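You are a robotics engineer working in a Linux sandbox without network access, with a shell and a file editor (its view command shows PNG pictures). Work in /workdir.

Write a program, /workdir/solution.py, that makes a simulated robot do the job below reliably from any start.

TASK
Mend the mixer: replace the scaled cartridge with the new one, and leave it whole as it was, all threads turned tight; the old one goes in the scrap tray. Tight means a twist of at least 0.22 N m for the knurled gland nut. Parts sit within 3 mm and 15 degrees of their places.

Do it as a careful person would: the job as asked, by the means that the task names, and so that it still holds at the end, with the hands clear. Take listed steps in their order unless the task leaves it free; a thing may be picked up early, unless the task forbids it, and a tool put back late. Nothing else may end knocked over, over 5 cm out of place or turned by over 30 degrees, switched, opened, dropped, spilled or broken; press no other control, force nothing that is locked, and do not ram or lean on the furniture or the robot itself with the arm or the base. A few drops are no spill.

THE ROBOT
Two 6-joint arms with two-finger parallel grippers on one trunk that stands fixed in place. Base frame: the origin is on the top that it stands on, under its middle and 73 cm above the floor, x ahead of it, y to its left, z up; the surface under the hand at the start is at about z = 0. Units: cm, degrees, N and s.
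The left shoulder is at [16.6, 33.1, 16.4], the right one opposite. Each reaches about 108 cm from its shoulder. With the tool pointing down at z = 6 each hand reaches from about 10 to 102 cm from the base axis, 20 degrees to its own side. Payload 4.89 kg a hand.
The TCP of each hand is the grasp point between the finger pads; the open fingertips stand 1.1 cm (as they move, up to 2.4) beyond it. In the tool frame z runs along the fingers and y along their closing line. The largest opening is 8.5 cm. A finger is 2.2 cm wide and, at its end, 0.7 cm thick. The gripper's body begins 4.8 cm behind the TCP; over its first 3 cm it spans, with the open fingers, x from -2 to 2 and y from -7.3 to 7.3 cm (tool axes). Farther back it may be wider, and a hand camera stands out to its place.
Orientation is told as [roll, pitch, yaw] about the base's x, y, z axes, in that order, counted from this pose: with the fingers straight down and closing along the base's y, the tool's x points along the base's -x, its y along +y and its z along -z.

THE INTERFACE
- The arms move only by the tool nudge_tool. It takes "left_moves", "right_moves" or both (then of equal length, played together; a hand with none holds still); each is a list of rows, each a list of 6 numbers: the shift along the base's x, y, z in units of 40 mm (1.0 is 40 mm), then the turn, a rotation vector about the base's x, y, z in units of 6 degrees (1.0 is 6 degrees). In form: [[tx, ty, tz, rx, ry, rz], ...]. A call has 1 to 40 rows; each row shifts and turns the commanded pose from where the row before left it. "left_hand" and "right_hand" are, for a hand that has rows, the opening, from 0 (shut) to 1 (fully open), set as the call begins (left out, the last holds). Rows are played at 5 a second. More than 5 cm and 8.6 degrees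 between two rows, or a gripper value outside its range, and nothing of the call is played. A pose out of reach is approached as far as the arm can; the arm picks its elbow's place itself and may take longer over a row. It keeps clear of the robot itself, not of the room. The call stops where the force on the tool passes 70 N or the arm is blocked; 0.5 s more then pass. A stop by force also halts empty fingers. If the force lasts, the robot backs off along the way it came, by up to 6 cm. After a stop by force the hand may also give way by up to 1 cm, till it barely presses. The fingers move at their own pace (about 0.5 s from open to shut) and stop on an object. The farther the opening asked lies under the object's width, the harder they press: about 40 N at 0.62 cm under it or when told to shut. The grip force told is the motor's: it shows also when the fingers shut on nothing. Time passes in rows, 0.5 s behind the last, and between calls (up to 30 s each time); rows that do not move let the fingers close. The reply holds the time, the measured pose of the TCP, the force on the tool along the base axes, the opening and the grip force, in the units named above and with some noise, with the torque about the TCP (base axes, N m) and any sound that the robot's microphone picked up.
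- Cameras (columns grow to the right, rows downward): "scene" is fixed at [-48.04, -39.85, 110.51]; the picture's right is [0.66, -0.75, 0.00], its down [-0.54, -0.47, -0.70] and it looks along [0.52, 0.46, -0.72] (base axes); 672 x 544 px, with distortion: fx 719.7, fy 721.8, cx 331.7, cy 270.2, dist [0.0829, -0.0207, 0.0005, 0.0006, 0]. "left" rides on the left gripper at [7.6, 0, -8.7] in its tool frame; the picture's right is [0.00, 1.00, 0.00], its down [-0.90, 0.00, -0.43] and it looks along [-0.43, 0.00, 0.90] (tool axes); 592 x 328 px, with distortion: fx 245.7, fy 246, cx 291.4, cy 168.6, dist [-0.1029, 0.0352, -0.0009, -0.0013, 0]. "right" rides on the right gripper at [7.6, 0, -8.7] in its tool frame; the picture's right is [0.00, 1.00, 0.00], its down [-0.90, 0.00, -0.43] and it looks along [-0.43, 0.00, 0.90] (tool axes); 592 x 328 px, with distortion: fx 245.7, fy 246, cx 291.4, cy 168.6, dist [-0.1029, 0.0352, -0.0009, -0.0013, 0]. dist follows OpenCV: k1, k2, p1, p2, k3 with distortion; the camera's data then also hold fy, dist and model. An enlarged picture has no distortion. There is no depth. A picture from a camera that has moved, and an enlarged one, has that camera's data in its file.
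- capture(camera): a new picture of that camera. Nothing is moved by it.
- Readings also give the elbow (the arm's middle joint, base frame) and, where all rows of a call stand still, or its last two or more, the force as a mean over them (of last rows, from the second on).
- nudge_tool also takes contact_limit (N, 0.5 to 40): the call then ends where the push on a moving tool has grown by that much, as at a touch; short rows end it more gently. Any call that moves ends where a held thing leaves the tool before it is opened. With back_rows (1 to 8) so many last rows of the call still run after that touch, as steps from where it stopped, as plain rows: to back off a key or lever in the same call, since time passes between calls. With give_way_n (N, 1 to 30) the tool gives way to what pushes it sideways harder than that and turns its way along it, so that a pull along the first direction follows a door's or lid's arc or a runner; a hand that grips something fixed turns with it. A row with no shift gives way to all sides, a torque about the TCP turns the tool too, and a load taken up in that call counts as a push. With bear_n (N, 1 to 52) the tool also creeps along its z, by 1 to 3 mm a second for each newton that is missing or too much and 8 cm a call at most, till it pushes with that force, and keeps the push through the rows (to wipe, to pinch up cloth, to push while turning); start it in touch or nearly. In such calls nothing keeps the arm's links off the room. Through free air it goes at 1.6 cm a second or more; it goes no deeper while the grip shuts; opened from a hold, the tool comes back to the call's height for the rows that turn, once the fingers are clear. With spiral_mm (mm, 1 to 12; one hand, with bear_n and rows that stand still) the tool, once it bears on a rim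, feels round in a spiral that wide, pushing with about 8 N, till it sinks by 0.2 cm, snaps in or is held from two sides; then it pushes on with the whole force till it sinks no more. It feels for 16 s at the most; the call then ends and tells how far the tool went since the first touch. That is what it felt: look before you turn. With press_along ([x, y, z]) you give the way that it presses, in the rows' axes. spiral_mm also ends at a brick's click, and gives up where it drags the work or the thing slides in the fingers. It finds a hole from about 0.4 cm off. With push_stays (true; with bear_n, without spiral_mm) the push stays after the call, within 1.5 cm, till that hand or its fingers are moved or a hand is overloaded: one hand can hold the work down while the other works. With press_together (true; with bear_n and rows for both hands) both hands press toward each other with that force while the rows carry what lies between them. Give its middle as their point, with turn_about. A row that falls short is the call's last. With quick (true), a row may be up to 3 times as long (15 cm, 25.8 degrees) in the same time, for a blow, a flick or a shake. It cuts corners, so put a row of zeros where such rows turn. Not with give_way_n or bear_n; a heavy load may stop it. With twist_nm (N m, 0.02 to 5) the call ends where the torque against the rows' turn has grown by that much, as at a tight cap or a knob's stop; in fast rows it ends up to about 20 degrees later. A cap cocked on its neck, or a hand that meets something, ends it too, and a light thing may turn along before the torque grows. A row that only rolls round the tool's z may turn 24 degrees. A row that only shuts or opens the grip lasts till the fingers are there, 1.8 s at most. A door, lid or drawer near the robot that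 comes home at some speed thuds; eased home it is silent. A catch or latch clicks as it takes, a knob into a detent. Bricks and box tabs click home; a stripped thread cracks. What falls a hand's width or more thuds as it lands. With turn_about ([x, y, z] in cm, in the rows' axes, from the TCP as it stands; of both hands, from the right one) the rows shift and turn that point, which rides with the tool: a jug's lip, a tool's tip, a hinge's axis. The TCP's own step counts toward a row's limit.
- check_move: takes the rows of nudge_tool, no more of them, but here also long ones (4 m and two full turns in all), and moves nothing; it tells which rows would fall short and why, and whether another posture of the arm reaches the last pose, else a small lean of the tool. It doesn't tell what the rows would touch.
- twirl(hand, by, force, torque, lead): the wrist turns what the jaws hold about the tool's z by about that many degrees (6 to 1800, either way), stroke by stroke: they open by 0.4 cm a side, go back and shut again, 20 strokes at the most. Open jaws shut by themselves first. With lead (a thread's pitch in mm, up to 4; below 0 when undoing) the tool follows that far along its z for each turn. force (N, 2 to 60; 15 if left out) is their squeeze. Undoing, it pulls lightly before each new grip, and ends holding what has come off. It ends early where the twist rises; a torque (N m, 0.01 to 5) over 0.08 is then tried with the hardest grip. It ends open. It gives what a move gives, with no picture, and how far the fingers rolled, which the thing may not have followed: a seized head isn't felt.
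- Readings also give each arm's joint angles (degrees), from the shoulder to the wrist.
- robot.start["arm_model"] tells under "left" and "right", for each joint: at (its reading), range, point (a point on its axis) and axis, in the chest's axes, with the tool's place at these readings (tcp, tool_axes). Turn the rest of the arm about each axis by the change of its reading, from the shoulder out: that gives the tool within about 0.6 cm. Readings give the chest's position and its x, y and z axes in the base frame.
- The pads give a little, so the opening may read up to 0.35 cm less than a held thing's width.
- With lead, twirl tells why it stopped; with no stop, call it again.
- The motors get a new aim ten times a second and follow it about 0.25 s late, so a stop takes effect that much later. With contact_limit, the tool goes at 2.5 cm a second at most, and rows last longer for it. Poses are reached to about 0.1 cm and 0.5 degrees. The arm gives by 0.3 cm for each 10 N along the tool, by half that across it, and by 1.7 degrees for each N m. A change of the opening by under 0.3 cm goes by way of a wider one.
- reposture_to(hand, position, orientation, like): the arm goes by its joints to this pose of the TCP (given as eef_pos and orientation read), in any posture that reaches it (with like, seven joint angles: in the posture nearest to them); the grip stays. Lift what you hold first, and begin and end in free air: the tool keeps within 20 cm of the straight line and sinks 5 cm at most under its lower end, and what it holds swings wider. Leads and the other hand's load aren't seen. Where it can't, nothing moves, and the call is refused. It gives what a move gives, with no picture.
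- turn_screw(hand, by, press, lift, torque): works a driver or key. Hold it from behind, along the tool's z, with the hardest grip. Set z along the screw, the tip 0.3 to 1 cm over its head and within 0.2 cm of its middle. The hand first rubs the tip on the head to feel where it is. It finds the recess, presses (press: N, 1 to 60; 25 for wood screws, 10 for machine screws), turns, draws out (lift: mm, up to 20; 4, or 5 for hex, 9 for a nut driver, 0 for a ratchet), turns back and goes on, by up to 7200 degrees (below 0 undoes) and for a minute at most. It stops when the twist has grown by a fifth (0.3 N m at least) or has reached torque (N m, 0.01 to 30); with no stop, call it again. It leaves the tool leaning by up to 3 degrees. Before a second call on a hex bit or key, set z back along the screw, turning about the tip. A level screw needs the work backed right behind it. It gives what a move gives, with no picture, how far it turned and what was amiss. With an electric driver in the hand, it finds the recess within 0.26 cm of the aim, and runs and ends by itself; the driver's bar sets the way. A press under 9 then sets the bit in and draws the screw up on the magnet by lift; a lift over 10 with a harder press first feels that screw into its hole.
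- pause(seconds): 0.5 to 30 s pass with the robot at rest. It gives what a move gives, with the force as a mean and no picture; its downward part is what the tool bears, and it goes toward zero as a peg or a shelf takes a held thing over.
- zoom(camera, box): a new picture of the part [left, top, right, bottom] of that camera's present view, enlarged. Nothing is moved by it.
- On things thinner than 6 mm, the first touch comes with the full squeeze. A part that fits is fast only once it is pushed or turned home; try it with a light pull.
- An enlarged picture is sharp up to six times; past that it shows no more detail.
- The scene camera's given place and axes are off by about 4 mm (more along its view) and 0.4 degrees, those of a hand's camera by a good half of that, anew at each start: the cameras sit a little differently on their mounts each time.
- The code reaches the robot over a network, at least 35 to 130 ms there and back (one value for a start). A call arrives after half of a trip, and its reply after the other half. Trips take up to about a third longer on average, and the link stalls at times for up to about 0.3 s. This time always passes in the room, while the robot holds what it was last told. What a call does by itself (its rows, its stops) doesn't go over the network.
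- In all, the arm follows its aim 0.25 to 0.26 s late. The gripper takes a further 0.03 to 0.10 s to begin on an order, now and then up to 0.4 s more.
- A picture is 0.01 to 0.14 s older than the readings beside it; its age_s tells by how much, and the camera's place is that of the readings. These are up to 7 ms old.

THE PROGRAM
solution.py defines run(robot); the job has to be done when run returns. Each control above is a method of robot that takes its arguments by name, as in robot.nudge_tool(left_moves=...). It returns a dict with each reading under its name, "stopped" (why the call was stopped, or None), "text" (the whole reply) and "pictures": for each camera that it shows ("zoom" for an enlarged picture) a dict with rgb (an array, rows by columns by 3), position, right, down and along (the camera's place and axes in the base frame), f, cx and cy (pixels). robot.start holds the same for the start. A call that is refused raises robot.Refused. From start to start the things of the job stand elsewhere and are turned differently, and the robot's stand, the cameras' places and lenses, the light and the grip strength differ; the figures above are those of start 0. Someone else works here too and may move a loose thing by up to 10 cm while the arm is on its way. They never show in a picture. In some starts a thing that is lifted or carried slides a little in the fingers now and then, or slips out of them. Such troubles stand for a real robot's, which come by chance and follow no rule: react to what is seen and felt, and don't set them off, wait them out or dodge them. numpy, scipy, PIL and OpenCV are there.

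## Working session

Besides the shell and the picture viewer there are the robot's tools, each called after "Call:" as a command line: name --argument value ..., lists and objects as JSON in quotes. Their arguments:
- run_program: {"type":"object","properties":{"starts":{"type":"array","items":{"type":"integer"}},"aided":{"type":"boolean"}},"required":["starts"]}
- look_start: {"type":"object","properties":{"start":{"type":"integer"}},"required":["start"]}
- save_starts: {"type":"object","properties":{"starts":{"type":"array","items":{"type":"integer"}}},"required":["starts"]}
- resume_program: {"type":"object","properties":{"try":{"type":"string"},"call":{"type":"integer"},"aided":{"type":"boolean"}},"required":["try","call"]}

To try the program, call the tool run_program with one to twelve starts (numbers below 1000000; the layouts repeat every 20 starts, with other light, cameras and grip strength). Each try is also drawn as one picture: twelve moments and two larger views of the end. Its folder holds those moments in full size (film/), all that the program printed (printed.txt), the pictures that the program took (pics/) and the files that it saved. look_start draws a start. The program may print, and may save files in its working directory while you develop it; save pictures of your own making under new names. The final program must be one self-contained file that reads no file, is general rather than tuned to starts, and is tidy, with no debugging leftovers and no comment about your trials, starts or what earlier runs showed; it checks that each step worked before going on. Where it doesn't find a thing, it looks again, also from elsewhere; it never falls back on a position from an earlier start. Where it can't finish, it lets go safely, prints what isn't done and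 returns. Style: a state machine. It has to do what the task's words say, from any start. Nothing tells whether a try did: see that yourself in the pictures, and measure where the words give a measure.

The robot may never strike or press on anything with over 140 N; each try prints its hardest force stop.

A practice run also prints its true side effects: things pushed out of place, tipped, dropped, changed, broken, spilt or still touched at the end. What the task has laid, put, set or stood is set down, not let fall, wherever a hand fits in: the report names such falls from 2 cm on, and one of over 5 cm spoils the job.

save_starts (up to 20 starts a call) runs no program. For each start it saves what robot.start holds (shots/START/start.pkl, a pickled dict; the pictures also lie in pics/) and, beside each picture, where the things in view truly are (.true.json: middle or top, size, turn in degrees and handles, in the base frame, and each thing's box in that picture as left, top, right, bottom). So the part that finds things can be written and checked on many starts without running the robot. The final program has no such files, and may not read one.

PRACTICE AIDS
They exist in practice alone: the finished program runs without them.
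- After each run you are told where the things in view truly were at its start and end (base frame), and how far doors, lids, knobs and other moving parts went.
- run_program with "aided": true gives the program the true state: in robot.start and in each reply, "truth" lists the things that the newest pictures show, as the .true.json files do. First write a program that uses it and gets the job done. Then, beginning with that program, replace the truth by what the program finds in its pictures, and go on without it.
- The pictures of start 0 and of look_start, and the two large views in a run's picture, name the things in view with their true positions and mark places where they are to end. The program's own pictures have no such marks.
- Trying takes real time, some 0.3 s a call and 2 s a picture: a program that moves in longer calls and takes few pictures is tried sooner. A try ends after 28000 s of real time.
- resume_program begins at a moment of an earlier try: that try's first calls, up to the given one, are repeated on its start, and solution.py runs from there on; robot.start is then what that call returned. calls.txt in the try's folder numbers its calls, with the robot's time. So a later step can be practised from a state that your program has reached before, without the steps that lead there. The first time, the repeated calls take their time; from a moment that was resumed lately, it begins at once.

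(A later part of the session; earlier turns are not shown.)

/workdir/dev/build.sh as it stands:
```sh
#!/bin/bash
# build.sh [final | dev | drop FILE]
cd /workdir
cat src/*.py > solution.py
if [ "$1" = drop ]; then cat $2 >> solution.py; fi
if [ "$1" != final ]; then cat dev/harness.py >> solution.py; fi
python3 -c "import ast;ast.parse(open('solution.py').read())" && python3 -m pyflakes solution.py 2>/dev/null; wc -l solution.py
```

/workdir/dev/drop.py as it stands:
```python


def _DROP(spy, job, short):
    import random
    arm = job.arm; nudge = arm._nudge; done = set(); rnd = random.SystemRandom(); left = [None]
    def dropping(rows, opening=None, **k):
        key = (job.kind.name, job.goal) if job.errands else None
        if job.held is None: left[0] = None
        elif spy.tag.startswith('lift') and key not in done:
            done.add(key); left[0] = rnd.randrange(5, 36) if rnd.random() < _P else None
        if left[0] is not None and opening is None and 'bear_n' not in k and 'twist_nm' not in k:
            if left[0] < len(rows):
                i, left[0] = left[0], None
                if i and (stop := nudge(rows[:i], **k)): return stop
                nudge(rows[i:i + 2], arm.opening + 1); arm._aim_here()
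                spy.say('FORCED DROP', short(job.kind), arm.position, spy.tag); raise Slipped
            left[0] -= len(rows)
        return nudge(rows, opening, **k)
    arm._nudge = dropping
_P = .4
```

```bash
cd /workdir; grep -h "^## " runs/029_start69/log.txt | sed -n '/nut-mix/,/dome-mix/p' | cut -c1-170 | head -120
```

```text
## APPROACH nut-mix 1 t 378.2
## ODD nut 4.05 -30 -30 [16.43 15.19  2.58]
##    refit nut 0.84 foot [16.97 14.89 -0.  ] tilt 0 yaw -0 | err [ 0.07 -0.01 -0.01] tilt 0 dyaw -0 (0.3s)
##    refit nut 0.82 foot [16.99 14.87 -0.  ] tilt 0 yaw -0 | err [ 0.09 -0.03 -0.01] tilt 0 dyaw -0 (0.3s)
## GRIP nut-mix 1 t 386.9
## LIFT nut-mix 1 t 392.9
##    find_in_hand nut 0.55 foot [16.89 14.85 13.33] tilt 0 yaw -0 | err [-0.02  0.06  0.03] tilt 1 dyaw -0 (0.2s)
## SET_DOWN nut-mix 1 t 396.7
##    find_in_hand nut 0.63 foot [17.09 14.88 13.24] tilt 0 yaw -0 | err [-0.01 -0.01  0.03] tilt 0 dyaw -0 (0.2s)
## RELEASE nut-mix 1 t 405.4
## CHECK nut-mix 1 t 407.9
##    refit nut 0.84 foot [17.03 14.94  0.  ] tilt 0 yaw -0 | err [ 0.03  0.04 -0.  ] tilt 0 dyaw -0 (0.3s)
## APPROACH nut-mix 2 t 407.9
##    refit nut 0.88 foot [17.01 14.94  0.  ] tilt 0 yaw -0 | err [ 0.01  0.04 -0.  ] tilt 0 dyaw -0 (0.3s)
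##    refit nut 0.87 foot [17.01 14.95  0.  ] tilt 0 yaw -0 | err [ 0.01  0.05 -0.  ] tilt 0 dyaw -0 (0.2s)
## GRIP nut-mix 2 t 415.1
## LIFT nut-mix 2 t 421.0
##    find_in_hand nut 0.79 foot [16.96 14.98 13.  ] tilt 0 yaw -0 | err [ 0.06 -0.02 -0.01] tilt 0 dyaw -0 (0.2s)
## INSERT nut-mix 1 t 425.0
##    find_in_hand nut 0.78 foot [29.07  4.84 12.96] tilt 0 yaw -0 | err [ 0.07 -0.06 -0.05] tilt 0 dyaw -0 (0.2s)
##    find_in_hand nut 0.77 foot [29.04  4.97 11.93] tilt 0 yaw -0 | err [ 0.04 -0.03  0.03] tilt 0 dyaw -0 (0.2s)
##    find_in_hand nut 0.72 foot [28.99  5.02  5.9 ] tilt 0 yaw -0 | err [-0.01  0.02 -0.01] tilt 0 dyaw -0 (0.2s)
## SCREW nut-mix 1 t 438.2
## TIGHTEN nut-mix 1 t 490.0
##    twist 0.10
##    twist 0.12
##    twist 0.19
##    twist 0.07
##    twist 0.03
##    twist 0.04
##    twist 0.08
##    twist 0.04
##    twist 0.12
##    twist 0.13
##    twist 0.17
##    twist 0.14
##    twist 0.20
##    twist 0.12
##    twist 0.13
##    twist 0.06
## SCREW nut-mix 2 t 594.9
## TIGHTEN nut-mix 2 t 600.7
##    twist 0.21
##    twist 0.18
##    twist 0.25
##    twist 0.20
##    twist 0.14
##    twist 0.17
##    twist 0.05
##    twist 0.09
##    twist -0.04
##    twist 0.04
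##    twist 0.13
##    twist 0.23
##    twist 0.17
##    twist 0.19
##    twist 0.09
##    twist 0.15
## SCREW nut-mix 3 t 704.7
## TIGHTEN nut-mix 3 t 709.7
##    twist -0.02
##    twist 0.03
##    twist 0.27
##    twist 0.25
##    twist 0.23
##    twist 0.12
## RELEASE nut-mix 2 t 748.1
## CHECK nut-mix 2 t 750.6
##    find_on_mixer nut 0.74 foot [28.99  5.    5.4 ] tilt 0 yaw -0 | err [-0.01 -0.   -0.01] tilt 0 dyaw -0 (0.1s)
## APPROACH dome-mix 1 t 750.6
```

```bash
cd /workdir; sed -n '/## SCREW nut-mix 1/,/## CHECK nut-mix 2/p' runs/029_start69/log.txt | grep -v "pause" | cut -c1-260 | head -130; cat dev/tw.py
```

```text
## SCREW nut-mix 1 t 438.2
338 nudge {moves: 6, twist_nm: 0.11} t=440.4 p=[28.99, 4.98, 8.86] o=[0.1, 0.0, -110.6] F=[0.1, 0.1, -3.0] T=-0.01 w=4.09 gf=25.9 head pan, tilt: [-13.0, 62.3]
339 nudge {moves: 1, hand: 0.71} t=441.4 p=[29.0, 4.99, 8.91] o=[0.1, 0.0, -111.1] F=[-0.7, -0.1, 0.8] T=-0.03 w=6.15 gf=0.0 head pan, tilt: [-13.0, 62.3]
340 nudge {moves: 17} t=445.4 p=[29.01, 5.01, 8.88] o=[0.2, -0.3, -150.8] F=[0.3, 0.5, -0.1] T=0.02 w=6.15 gf=0.0 head pan, tilt: [-13.0, 62.3]
341 nudge {moves: 2} t=446.4 p=[29.01, 5.02, 8.61] o=[0.2, -0.3, -151.0] F=[-0.6, 0.9, -0.4] T=0.01 w=6.15 gf=0.1 head pan, tilt: [-13.0, 62.3]
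342 nudge {moves: 1, hand: 0.0} t=448.0 p=[29.02, 5.02, 8.63] o=[0.2, -0.2, -151.0] F=[-0.5, 0.2, -0.2] T=0.01 w=4.05 gf=25.2 head pan, tilt: [-13.0, 62.3]
343 nudge {moves: 17, twist_nm: 0.11} t=452.0 p=[29.0, 5.01, 8.5] o=[0.2, -0.1, -111.2] F=[0.5, 3.3, 0.0] T=0.0 w=4.05 gf=25.5 head pan, tilt: [-13.0, 62.3]
344 nudge {moves: 1, hand: 0.71} t=453.0 p=[28.99, 4.96, 8.65] o=[0.2, -0.1, -110.7] F=[-0.6, -0.2, -0.2] T=0.0 w=6.03 gf=0.0 head pan, tilt: [-13.0, 62.3]
345 nudge {moves: 17} t=457.1 p=[28.95, 4.99, 8.6] o=[0.1, -0.1, -150.7] F=[-0.1, 0.7, 0.2] T=0.0 w=6.03 gf=0.1 head pan, tilt: [-13.0, 62.3]
346 nudge {moves: 1} t=457.9 p=[28.95, 4.99, 8.61] o=[0.1, -0.1, -151.0] F=[0.1, 0.4, 0.0] T=0.04 w=6.03 gf=0.0 head pan, tilt: [-13.0, 62.3]
347 nudge {moves: 1, hand: 0.0} t=459.4 p=[28.97, 4.97, 8.62] o=[0.1, -0.1, -151.0] F=[0.2, 0.1, -0.2] T=0.04 w=4.08 gf=25.5 head pan, tilt: [-13.0, 62.3]
348 nudge {moves: 17, twist_nm: 0.11} t=464.2 p=[29.0, 4.97, 8.5] o=[0.0, -0.1, -110.9] F=[0.8, 1.4, -4.9] T=0.06 w=4.08 gf=25.3 head pan, tilt: [-13.0, 62.3]
349 nudge {moves: 1, hand: 0.71} t=466.0 p=[29.01, 5.01, 8.65] o=[0.0, -0.2, -110.9] F=[0.6, -0.1, -0.1] T=-0.04 w=6.05 gf=0.0 head pan, tilt: [-13.0, 62.3]
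350 nudge {moves: 17} t=470.0 p=[28.97, 4.99, 8.59] o=[0.0, -0.2, -150.7] F=[0.0, -0.4, -0.6] T=-0.03 w=6.05 gf=0.0 head pan, tilt: [-13.0, 62.3]
351 nudge {moves: 1} t=470.8 p=[28.96, 4.98, 8.7] o=[0.0, -0.2, -151.0] F=[0.1, 0.3, 0.8] T=-0.07 w=6.05 gf=0.1 head pan, tilt: [-13.0, 62.3]
352 nudge {moves: 1, hand: 0.0} t=472.4 p=[28.96, 4.98, 8.7] o=[0.0, -0.2, -151.0] F=[0.5, 1.3, 0.5] T=0.06 w=4.03 gf=25.8 head pan, tilt: [-13.0, 62.3]
353 nudge {moves: 17, twist_nm: 0.11} t=476.4 p=[29.0, 4.97, 8.57] o=[-0.1, -0.3, -110.7] F=[-1.9, 0.5, 0.0] T=0.04 w=4.03 gf=26.3 head pan, tilt: [-13.0, 62.3]
354 nudge {moves: 1, hand: 0.71} t=477.4 p=[29.0, 4.97, 8.66] o=[0.0, -0.3, -110.8] F=[0.0, 0.3, 0.4] T=-0.03 w=6.1 gf=0.0 head pan, tilt: [-13.0, 62.3]
355 nudge {moves: 17} t=481.4 p=[29.0, 4.95, 8.62] o=[-0.1, -0.3, -150.9] F=[0.2, -0.2, -0.5] T=0.0 w=6.1 gf=0.0 head pan, tilt: [-13.0, 62.3]
356 nudge {moves: 1} t=482.3 p=[29.0, 4.95, 8.61] o=[-0.1, -0.3, -150.9] F=[-0.1, 0.5, 0.3] T=0.01 w=6.1 gf=0.1 head pan, tilt: [-13.0, 62.3]
357 nudge {moves: 1, hand: 0.0} t=483.3 p=[28.99, 4.98, 8.66] o=[-0.1, -0.2, -150.9] F=[0.2, -0.8, 1.0] T=-0.05 w=4.03 gf=26.0 head pan, tilt: [-13.0, 62.3]
358 nudge {moves: 17, twist_nm: 0.11} t=484.4 p=[29.02, 5.0, 8.66] o=[-0.1, -0.3, -166.2] F=[0.2, -0.2, 0.0] T=-0.19 w=4.03 gf=25.8 head pan, tilt: [-13.0, 62.3] | stopped in row 3 (right hand): the torque grew by the amount asked; the commanded pose is now th
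359 nudge {moves: 1, hand: 0.71} t=485.4 p=[29.02, 5.0, 8.66] o=[-0.2, -0.3, -166.1] F=[-0.4, -0.4, 0.5] T=-0.01 w=6.08 gf=0.1 head pan, tilt: [-13.0, 62.3]
360 nudge {moves: 8} t=487.6 p=[29.02, 4.97, 8.66] o=[-0.3, -0.4, 48.8] F=[0.4, 0.2, -0.5] T=-0.03 w=6.08 gf=0.0 head pan, tilt: [-13.0, 62.3]
361 nudge {moves: 1} t=488.5 p=[29.01, 4.98, 8.65] o=[0.2, -0.1, 49.0] F=[0.4, 0.2, -0.5] T=0.0 w=6.08 gf=0.1 head pan, tilt: [-13.0, 62.3]
362 nudge {moves: 1, hand: 0.0} t=490.0 p=[29.01, 4.99, 8.66] o=[0.1, -0.1, 49.0] F=[0.8, 0.1, 0.0] T=-0.05 w=4.07 gf=25.3 head pan, tilt: [-13.0, 62.3]
## TIGHTEN nut-mix 1 t 490.0
363 nudge {moves: 1} t=490.8 p=[29.01, 4.99, 8.66] o=[0.1, -0.1, 46.9] F=[0.3, 0.7, 0.1] T=0.25 w=4.07 gf=25.3 head pan, tilt: [-13.0, 62.3]
##    twist 0.10
369 nudge {moves: 1} t=497.2 p=[29.0, 4.99, 8.65] o=[0.1, -0.1, 44.5] F=[0.9, 0.0, -0.5] T=0.25 w=4.07 gf=25.5 head pan, tilt: [-13.0, 62.3]
##    twist 0.12
375 nudge {moves: 1} t=503.6 p=[29.0, 4.99, 8.64] o=[0.1, -0.1, 42.1] F=[0.3, -1.4, 0.1] T=0.34 w=4.07 gf=26.0 head pan, tilt: [-13.0, 62.3]
##    twist 0.19
381 nudge {moves: 1} t=510.1 p=[28.99, 4.99, 8.63] o=[0.1, -0.1, 39.6] F=[1.0, -0.7, -0.5] T=0.29 w=4.07 gf=25.4 head pan, tilt: [-13.0, 62.3]
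##    twist 0.07
387 nudge {moves: 1} t=517.2 p=[28.98, 4.97, 8.63] o=[0.1, -0.1, 36.9] F=[-0.1, -0.3, -0.6] T=0.14 w=4.07 gf=26.0 head pan, tilt: [-13.0, 62.3]
##    twist 0.03
393 nudge {moves: 1} t=523.7 p=[28.97, 4.97, 8.67] o=[0.0, -0.1, 34.2] F=[-0.3, -0.4, 0.1] T=0.26 w=4.07 gf=25.2 head pan, tilt: [-13.0, 62.3]
##    twist 0.04
399 nudge {moves: 1} t=530.1 p=[28.97, 4.97, 8.69] o=[0.0, -0.1, 32.0] F=[0.6, -0.8, 0.3] T=0.28 w=4.03 gf=25.7 head pan, tilt: [-13.0, 62.3]
##    twist 0.08
405 nudge {moves: 1} t=537.2 p=[28.98, 5.0, 8.73] o=[0.0, -0.1, 29.5] F=[0.2, 0.1, 2.1] T=0.29 w=4.08 gf=24.9 head pan, tilt: [-13.0, 62.3]
##    twist 0.04
411 nudge {moves: 1} t=543.6 p=[28.97, 5.0, 8.71] o=[0.0, -0.1, 27.4] F=[0.1, 0.7, 0.0] T=0.47 w=4.08 gf=24.9 head pan, tilt: [-13.0, 62.3]
##    twist 0.12
417 nudge {moves: 1} t=550.1 p=[28.97, 5.0, 8.69] o=[0.0, -0.1, 25.0] F=[0.8, 0.0, 0.5] T=0.48 w=4.08 gf=25.1 head pan, tilt: [-13.0, 62.3]
##    twist 0.13
423 nudge {moves: 1} t=556.5 p=[28.96, 4.99, 8.68] o=[0.0, 0.0, 22.5] F=[-0.8, 0.4, 0.3] T=0.45 w=4.04 gf=25.3 head pan, tilt: [-13.0, 62.3]
##    twist 0.17
429 nudge {moves: 1} t=562.9 p=[28.99, 4.99, 8.66] o=[-0.1, 0.0, 19.9] F=[0.4, -3.6, 1.0] T=0.39 w=4.08 gf=25.9 head pan, tilt: [-13.0, 62.3]
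##    twist 0.14
435 nudge {moves: 1} t=569.3 p=[28.98, 4.99, 8.64] o=[-0.1, 0.0, 17.1] F=[0.1, 0.3, 0.2] T=0.38 w=4.08 gf=25.9 head pan, tilt: [-13.0, 62.3]
##    twist 0.20
441 nudge {moves: 1} t=575.7 p=[28.98, 4.99, 8.63] o=[0.0, 0.0, 14.6] F=[-0.1, -0.5, -0.4] T=0.35 w=4.08 gf=25.4 head pan, tilt: [-13.0, 62.3]
##    twist 0.12
447 nudge {moves: 1} t=582.1 p=[28.97, 4.99, 8.62] o=[0.0, 0.0, 12.1] F=[-0.3, -0.1, -0.1] T=0.31 w=4.08 gf=26.0 head pan, tilt: [-13.0, 62.3]
##    twist 0.13
453 nudge {moves: 1} t=589.3 p=[28.95, 4.98, 8.62] o=[0.0, 0.1, 9.3] F=[-0.9, 0.7, -2.7] T=0.17 w=4.08 gf=25.6 head pan, tilt: [-13.0, 62.3]
##    twist 0.06
## SCREW nut-mix 2 t 594.9
459 nudge {moves: 7, twist_nm: 0.11} t=595.8 p=[28.98, 4.99, 8.67] o=[-0.1, -0.1, 6.9] F=[-0.6, -1.3, 2.8] T=-0.38 w=4.04 gf=24.2 head pan, tilt: [-13.0, 62.3] | stopped in row 2 (right hand): the torque grew by the amount asked; the commanded pose is now the 
460 nudge {moves: 1, hand: 0.71} t=597.6 p=[28.96, 4.99, 8.57] o=[-0.1, 0.0, 7.4] F=[0.6, 0.4, 0.2] T=-0.06 w=6.12 gf=0.1 head pan, tilt: [-13.0, 62.3]
461 nudge {moves: 3} t=598.8 p=[28.95, 4.99, 8.57] o=[0.0, -0.1, 49.6] F=[0.4, -0.3, 0.2] T=-0.01 w=6.12 gf=0.1 head pan, tilt: [-13.0, 62.3]
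462 nudge {moves: 1} t=599.6 p=[28.98, 5.02, 8.67] o=[0.0, -0.1, 49.3] F=[0.2, -0.3, -0.7] T=-0.01 w=6.12 gf=0.0 head pan, tilt: [-13.0, 62.3]
463 nudge {moves: 1, hand: 0.0} t=600.7 p=[29.0, 5.01, 8.68] o=[-0.1, -0.1, 49.4] F=[-0.2, 1.2, 0.7] T=0.22 w=4.04 gf=25.6 head pan, tilt: [-13.0, 62.3]
## TIGHTEN nut-mix 2 t 600.7
464 nudge {moves: 1} t=601.5 p=[29.0, 5.01, 8.68] o=[0.0, 0.0, 47.9] F=[0.4, -0.4, -0.1] T=0.48 w=4.04 gf=25.5 head pan, tilt: [-13.0, 62.3]
##    twist 0.21
470 nudge {moves: 1} t=607.9 p=[29.0, 5.01, 8.66] o=[0.0, 0.0, 45.5] F=[0.4, 1.0, -0.1] T=0.55 w=4.04 gf=25.4 head pan, tilt: [-13.0, 62.3]
##    twist 0.18
476 nudge {moves: 1} t=614.3 p=[29.0, 5.02, 8.65] o=[0.0, 0.0, 43.2] F=[1.1, 0.2, 0.1] T=0.49 w=4.04 gf=25.6 head pan, tilt: [-13.0, 62.3]
##    twist 0.25
482 nudge {moves: 1} t=620.7 p=[29.0, 5.01, 8.64] o=[-0.1, -0.1, 40.2] F=[2.6, -1.7, -0.3] T=0.44 w=4.08 gf=25.6 head pan, tilt: [-13.0, 62.3]
##    twist 0.20
488 nudge {moves: 1} t=627.1 p=[28.99, 5.01, 8.63] o=[0.0, 0.1, 37.5] F=[1.4, -1.1, -0.4] T=0.35 w=4.08 gf=26.3 head pan, tilt: [-13.0, 62.3]
##    twist 0.14
494 nudge {moves: 1} t=633.5 p=[28.97, 4.98, 8.62] o=[0.0, 0.1, 35.1] F=[-0.1, -1.0, 0.9] T=0.39 w=4.08 gf=25.5 head pan, tilt: [-13.0, 62.3]
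##    twist 0.17
500 nudge {moves: 1} t=640.7 p=[28.95, 4.97, 8.62] o=[0.0, 0.1, 32.3] F=[0.2, -1.1, 0.6] T=0.14 w=4.08 gf=25.9 head pan, tilt: [-13.0, 62.3]
##    twist 0.05
506 nudge {moves: 1} t=647.1 p=[28.95, 4.97, 8.66] o=[0.0, 0.1, 30.1] F=[0.8, -0.5, 0.0] T=0.28 w=4.08 gf=25.8 head pan, tilt: [-13.0, 62.3]
##    twist 0.09
512 nudge {moves: 1} t=653.5 p=[28.97, 4.98, 8.7] o=[0.0, 0.1, 27.6] F=[-0.4, 0.2, -0.2] T=0.29 w=4.08 gf=25.4 head pan, tilt: [-13.0, 62.3]
##    twist -0.04
518 nudge {moves: 1} t=659.9 p=[28.98, 4.98, 8.73] o=[0.0, 0.0, 25.1] F=[4.7, -2.6, 0.7] T=0.23 w=4.07 gf=25.5 head pan, tilt: [-13.0, 62.3]
##    twist 0.04
524 nudge {moves: 1} t=667.1 p=[28.95, 4.97, 8.72] o=[0.0, 0.1, 22.3] F=[0.0, 1.5, -0.2] T=0.4 w=4.03 gf=25.9 head pan, tilt: [-13.0, 62.3]
##    twist 0.13
530 nudge {moves: 1} t=673.5 p=[28.89, 4.96, 8.7] o=[0.0, 0.1, 20.5] F=[-0.1, 0.2, 0.3] T=0.44 w=4.03 gf=26.5 head pan, tilt: [-13.0, 62.3]
##    twist 0.23
536 nudge {moves: 1} t=679.9 p=[28.91, 4.97, 8.68] o=[-0.1, 0.1, 17.9] F=[-0.1, -2.1, 0.8] T=0.37 w=4.08 gf=26.1 head pan, tilt: [-13.0, 62.3]
##    twist 0.17
542 nudge {moves: 1} t=686.3 p=[28.91, 4.97, 8.67] o=[0.0, 0.1, 15.4] F=[-0.3, 0.0, -1.0] T=0.41 w=4.08 gf=25.5 head pan, tilt: [-13.0, 62.3]
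##    twist 0.19
548 nudge {moves: 1} t=692.7 p=[28.93, 4.99, 8.66] o=[-0.1, 0.1, 12.6] F=[0.8, -4.1, 0.3] T=0.31 w=4.08 gf=25.5 head pan, tilt: [-13.0, 62.3]
##    twist 0.09
554 nudge {moves: 1} t=699.1 p=[28.93, 4.98, 8.65] o=[0.1, -0.1, 10.1] F=[0.0, -1.0, -0.1] T=0.33 w=4.08 gf=26.3 head pan, tilt: [-13.0, 62.3]
##    twist 0.15
## SCREW nut-mix 3 t 704.7
560 nudge {moves: 7, twist_nm: 0.11} t=705.6 p=[28.96, 4.97, 8.64] o=[0.2, -0.1, 8.8] F=[0.4, 1.4, 0.7] T=-0.27 w=4.08 gf=25.3 head pan, tilt: [-13.0, 62.3] | stopped in row 1 (right hand): the torque grew by the amount asked; the commanded pose is now the mea
561 nudge {moves: 1, hand: 0.71} t=706.6 p=[28.96, 4.97, 8.64] o=[0.2, -0.1, 9.4] F=[-0.4, -1.7, 0.2] T=0.02 w=6.02 gf=0.1 head pan, tilt: [-13.0, 62.3]
562 nudge {moves: 3} t=707.8 p=[28.95, 4.97, 8.64] o=[0.2, -0.1, 50.0] F=[0.6, 0.2, -0.2] T=-0.01 w=6.02 gf=0.0 head pan, tilt: [-13.0, 62.3]
563 nudge {moves: 1} t=708.6 p=[28.93, 5.01, 8.75] o=[0.2, -0.1, 49.8] F=[-0.4, -0.1, -0.6] T=0.01 w=6.02 gf=0.1 head pan, tilt: [-13.0, 62.3]
564 nudge {moves: 1, hand: 0.0} t=709.7 p=[28.97, 4.98, 8.78] o=[0.0, 0.0, 49.8] F=[-1.0, -4.9, 3.8] T=-0.06 w=4.07 gf=25.8 head pan, tilt: [-13.0, 62.3]
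## TIGHTEN nut-mix 3 t 709.7
565 nudge {moves: 1} t=710.5 p=[29.01, 4.98, 8.75] o=[0.0, -0.1, 47.9] F=[0.3, -0.2, 3.6] T=0.22 w=4.07 gf=25.5 head pan, tilt: [-13.0, 62.3]
##    twist -0.02
571 nudge {moves: 1} t=716.9 p=[29.0, 4.97, 8.73] o=[0.0, -0.1, 45.1] F=[0.6, 0.2, 0.5] T=0.21 w=4.03 gf=26.2 head pan, tilt: [-13.0, 62.3]
##    twist 0.03
577 nudge {moves: 1} t=723.3 p=[29.0, 4.97, 8.72] o=[0.0, -0.1, 43.5] F=[0.1, -0.2, -0.9] T=0.47 w=4.03 gf=25.8 head pan, tilt: [-13.0, 62.3]
##    twist 0.27
583 nudge {moves: 1} t=729.7 p=[29.0, 4.97, 8.7] o=[0.1, -0.1, 41.0] F=[1.2, -0.2, 0.2] T=0.46 w=4.03 gf=26.0 head pan, tilt: [-13.0, 62.3]
##    twist 0.25
589 nudge {moves: 1} t=736.1 p=[28.96, 4.99, 8.71] o=[0.0, -0.1, 38.4] F=[1.2, 0.2, 0.7] T=0.46 w=4.07 gf=25.5 head pan, tilt: [-13.0, 62.3]
##    twist 0.23
595 nudge {moves: 1} t=742.5 p=[29.0, 5.02, 8.7] o=[0.0, 0.0, 35.6] F=[1.8, 0.6, 0.0] T=0.36 w=4.07 gf=26.1 head pan, tilt: [-13.0, 62.3]
##    twist 0.12
## RELEASE nut-mix 2 t 748.1
601 nudge {moves: 1, hand: 0.71} t=749.2 p=[28.98, 5.01, 8.68] o=[0.0, 0.0, 35.1] F=[0.1, -0.5, 0.7] T=-0.03 w=6.05 gf=0.1 head pan, tilt: [-13.0, 62.3]
602 nudge {moves: 4} t=750.6 p=[28.89, 4.99, 14.63] o=[0.0, 0.0, 35.1] F=[0.4, 0.4, 0.8] T=0.01 w=6.05 gf=0.0 head pan, tilt: [-13.0, 62.3]
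## CHECK nut-mix 2 t 750.6
import sys,re,glob
for f in sorted(glob.glob('/workdir/runs/'+sys.argv[1]+'/log.txt')):
    s=open(f).read()
    if '## TIGHTEN' not in s: continue
    s=s[s.index('## TIGHTEN'):]; s=s[:s.index('## RELEASE')] if '## RELEASE' in s else s
    gf=[float(x) for x in re.findall(r'gf=([\d.]+)',s)]
    steps=[]
    for blk in s.split('##    twist')[:-1]:
        L=[l for l in blk.split('\n') if ' T=' in l][-6:]
        steps.append([float(re.search(r' T=(\S+)',l).group(1)) for l in L])
    if len(sys.argv)>2:
        print(f.split('/')[-2],'gf',max(gf))
        for st in steps: print('   ',' '.join('%5.2f'%x for x in st))
    else: print(f.split('/')[-2],'gf',max(gf),'n',len(steps),'maxmean %.2f'%max(sum(x)/6 for x in steps),'firsts',' '.join('%.2f'%x[0] for x in steps))
```

```bash
cd /workdir; python3 dev/tw.py '029_start69' v; python3 dev/tw.py '029*'; python3 dev/tw.py '027*'; python3 dev/tw.py '025*'
```

```text
029_start69 gf 26.5
     0.25  0.19 -0.10  0.04  0.17  0.06
     0.25  0.28  0.19 -0.02  0.05  0.00
     0.34  0.08  0.13  0.23  0.16  0.17
     0.29  0.02  0.00 -0.10  0.12  0.11
     0.14 -0.06  0.15 -0.06 -0.10  0.11
     0.26  0.16  0.02 -0.22  0.11 -0.09
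     0.28  0.16 -0.13  0.09  0.17 -0.08
     0.29 -0.08 -0.01 -0.10  0.08  0.07
     0.47  0.01 -0.10  0.04  0.24  0.04
     0.48  0.15  0.00 -0.03  0.26 -0.08
     0.45  0.18  0.09  0.13 -0.05  0.20
     0.39  0.12  0.12  0.12 -0.10  0.21
     0.38  0.24  0.10  0.14  0.18  0.19
     0.35  0.20 -0.06  0.05  0.07  0.13
     0.31  0.18  0.03  0.16  0.14 -0.05
     0.17  0.10  0.11 -0.01 -0.07  0.06
     0.48  0.11 -0.15  0.16  0.34  0.32
     0.55  0.14  0.41 -0.10 -0.07  0.13
     0.49  0.23  0.38  0.02  0.34  0.04
     0.44  0.20  0.32  0.01  0.26  0.00
     0.35  0.19  0.06  0.20  0.00  0.04
     0.39  0.20  0.17  0.11  0.08  0.08
     0.14  0.19  0.05  0.02 -0.13  0.02
     0.28  0.20  0.10  0.08  0.01 -0.15
     0.29  0.10 -0.17 -0.09 -0.15 -0.23
     0.23  0.01  0.11 -0.02 -0.16  0.09
     0.40 -0.10  0.24  0.22 -0.12  0.16
     0.44  0.24  0.28  0.14  0.04  0.21
     0.37  0.25  0.14 -0.03  0.14  0.15
     0.41  0.12  0.25  0.24  0.17 -0.04
     0.31  0.23  0.08  0.01 -0.05 -0.05
     0.33  0.16  0.05  0.02  0.18  0.16
     0.22  0.02 -0.03 -0.15 -0.12 -0.06
     0.21  0.05  0.07 -0.32 -0.04  0.19
     0.47  0.10  0.25  0.37  0.21  0.21
     0.46  0.20  0.31  0.06  0.34  0.15
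     0.46  0.20  0.22  0.20 -0.01  0.30
     0.36  0.14  0.11  0.15 -0.02 -0.02
029_start202 gf 27.3 n 13 maxmean 0.30 firsts 0.35 0.22 0.34 0.14 0.19 0.13 0.42 0.46 0.64 0.50 0.42 0.37 0.35
029_start203 gf 28.4 n 8 maxmean 0.32 firsts 0.07 0.21 0.37 0.40 0.45 0.52 0.35 0.35
029_start204 gf 43.4 n 8 maxmean 0.36 firsts 0.35 0.23 0.34 0.44 0.44 0.47 0.50 0.58
029_start205 gf 33.1 n 8 maxmean 0.30 firsts 0.16 -0.10 0.51 0.50 0.39 0.42 0.40 0.25
029_start206 gf 38.6 n 9 maxmean 0.34 firsts 0.33 0.42 0.41 0.56 0.60 0.71 0.51 0.53 0.52
029_start207 gf 28.9 n 11 maxmean 0.34 firsts 0.17 0.16 0.19 0.36 0.37 0.50 0.51 0.33 0.51 0.40 0.31
029_start208 gf 33.5 n 5 maxmean 0.30 firsts 0.47 0.55 0.39 0.39 0.35
029_start210 gf 32.4 n 12 maxmean 0.30 firsts 0.11 0.21 0.10 0.24 0.27 0.53 0.57 0.44 0.46 0.37 0.40 0.30
029_start213 gf 31.3 n 15 maxmean 0.28 firsts 0.18 0.19 0.29 0.29 0.40 0.43 0.34 0.36 0.27 0.32 0.43 0.50 0.54 0.55 0.47
029_start217 gf 36.5 n 24 maxmean 0.34 firsts 0.25 0.32 0.42 0.53 0.43 0.42 0.32 0.27 0.27 0.24 0.27 0.36 0.65 0.49 0.45 0.46 0.21 0.17 0.07 0.45 0.63 0.56 0.48 0.36
029_start61 gf 32.3 n 16 maxmean 0.27 firsts 0.18 0.29 0.20 0.36 0.36 0.34 0.26 0.34 0.15 0.33 0.46 0.43 0.52 0.42 0.41 0.32
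029_start69 gf 26.5 n 38 maxmean 0.27 firsts 0.25 0.25 0.34 0.29 0.14 0.26 0.28 0.29 0.47 0.48 0.45 0.39 0.38 0.35 0.31 0.17 0.48 0.55 0.49 0.44 0.35 0.39 0.14 0.28 0.29 0.23 0.40 0.44 0.37 0.41 0.31 0.33 0.22 0.21 0.47 0.46 0.46 0.36
027_start112 gf 36.7 n 10 maxmean 0.33 firsts 0.42 0.40 0.27 0.17 0.49 0.45 0.68 0.73 0.57 0.56
027_start113 gf 32.7 n 23 maxmean 0.31 firsts 0.05 0.22 0.21 0.25 0.31 0.23 0.18 0.27 0.24 0.21 0.45 0.40 0.42 0.38 0.32 0.30 0.32 0.46 0.41 0.63 0.52 0.42 0.38
027_start114 gf 31.3 n 8 maxmean 0.40 firsts 0.22 0.02 0.11 0.39 0.44 0.49 0.56 0.57
027_start115 gf 27.4 n 7 maxmean 0.40 firsts 0.32 0.24 0.28 0.24 0.20 0.35 0.51
027_start116 gf 34.2 n 9 maxmean 0.37 firsts 0.20 -0.07 -0.04 0.32 0.09 0.48 0.51 0.58 0.65
027_start117 gf 26.7 n 16 maxmean 0.27 firsts 0.30 0.45 0.52 0.40 0.43 0.31 0.24 0.29 0.25 0.11 0.35 0.47 0.45 0.36 0.31 0.27
027_start118 gf 41.7 n 8 maxmean 0.29 firsts 0.14 0.26 0.35 0.41 0.21 0.39 0.44 0.17
027_start119 gf 33.2 n 12 maxmean 0.35 firsts 0.19 0.18 0.20 0.28 0.33 0.34 0.28 0.51 0.63 0.53 0.45 0.31
027_start120 gf 36.3 n 12 maxmean 0.34 firsts 0.12 0.22 0.14 0.29 0.44 0.44 0.50 0.62 0.61 0.57 0.46 0.19
027_start129 gf 37.5 n 18 maxmean 0.27 firsts 0.15 0.06 0.23 0.18 0.48 0.54 0.45 0.44 0.35 0.34 0.24 0.45 0.46 0.55 0.58 0.51 0.41 0.08
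027_start130 gf 42.4 n 16 maxmean 0.32 firsts 0.13 0.30 0.33 0.44 0.41 0.35 0.33 0.25 0.13 0.47 0.59 0.63 0.74 0.47 0.42 0.46
027_start131 gf 33.4 n 20 maxmean 0.36 firsts 0.13 0.28 0.35 0.30 0.33 0.34 0.46 0.47 0.47 0.55 0.53 0.54 0.43 0.42 0.24 0.32 0.24 0.16 0.73 0.63
025_start100 gf 43.3 n 4 maxmean 0.29 firsts 0.44 0.58 0.50 0.47
025_start101 gf 42.0 n 8 maxmean 0.47 firsts 0.51 0.46 0.39 0.30 0.14 0.39 0.67 0.80
025_start102 gf 31.5 n 14 maxmean 0.30 firsts 0.18 0.10 0.27 0.25 0.34 0.40 0.51 0.52 0.51 0.43 0.34 0.35 0.29 0.22
025_start103 gf 33.0 n 7 maxmean 0.40 firsts 0.20 0.13 0.27 0.05 0.44 0.35 0.62
025_start104 gf 28.1 n 11 maxmean 0.30 firsts 0.16 0.17 0.10 0.30 0.40 0.48 0.59 0.50 0.40 0.36 0.23
025_start105 gf 37.2 n 14 maxmean 0.32 firsts -0.14 0.12 0.29 0.05 0.28 0.30 0.41 0.55 0.54 0.42 0.58 0.55 0.49 0.31
025_start106 gf 34.9 n 10 maxmean 0.33 firsts 0.13 0.22 0.40 0.55 0.56 0.53 0.50 0.36 0.41 0.34
025_start107 gf 41.3 n 6 maxmean 0.42 firsts 0.32 0.22 0.20 0.45 0.65 0.67
025_start108 gf 31.3 n 15 maxmean 0.34 firsts 0.38 0.47 0.40 0.32 0.38 0.27 0.18 0.18 0.19 0.56 0.51 0.49 0.40 0.33 0.35
025_start109 gf 38.4 n 13 maxmean 0.37 firsts 0.22 0.30 0.09 0.45 0.60 0.54 0.30 0.46 0.17 0.41 0.35 0.00 0.71
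025_start110 gf 44.5 n 5 maxmean 0.36 firsts 0.30 0.39 0.18 0.34 0.72
025_start111 gf 26.4 n 25 maxmean 0.27 firsts 0.04 0.09 0.08 0.28 0.36 0.35 0.31 0.25 0.15 0.08 0.24 0.34 0.45 0.40 0.39 0.34 0.23 0.17 0.12 0.50 0.26 0.51 0.43 0.36 0.21
```

```bash
cd /workdir; dev/build.sh drop dev/drop.py
```

```text
1508 solution.py
```

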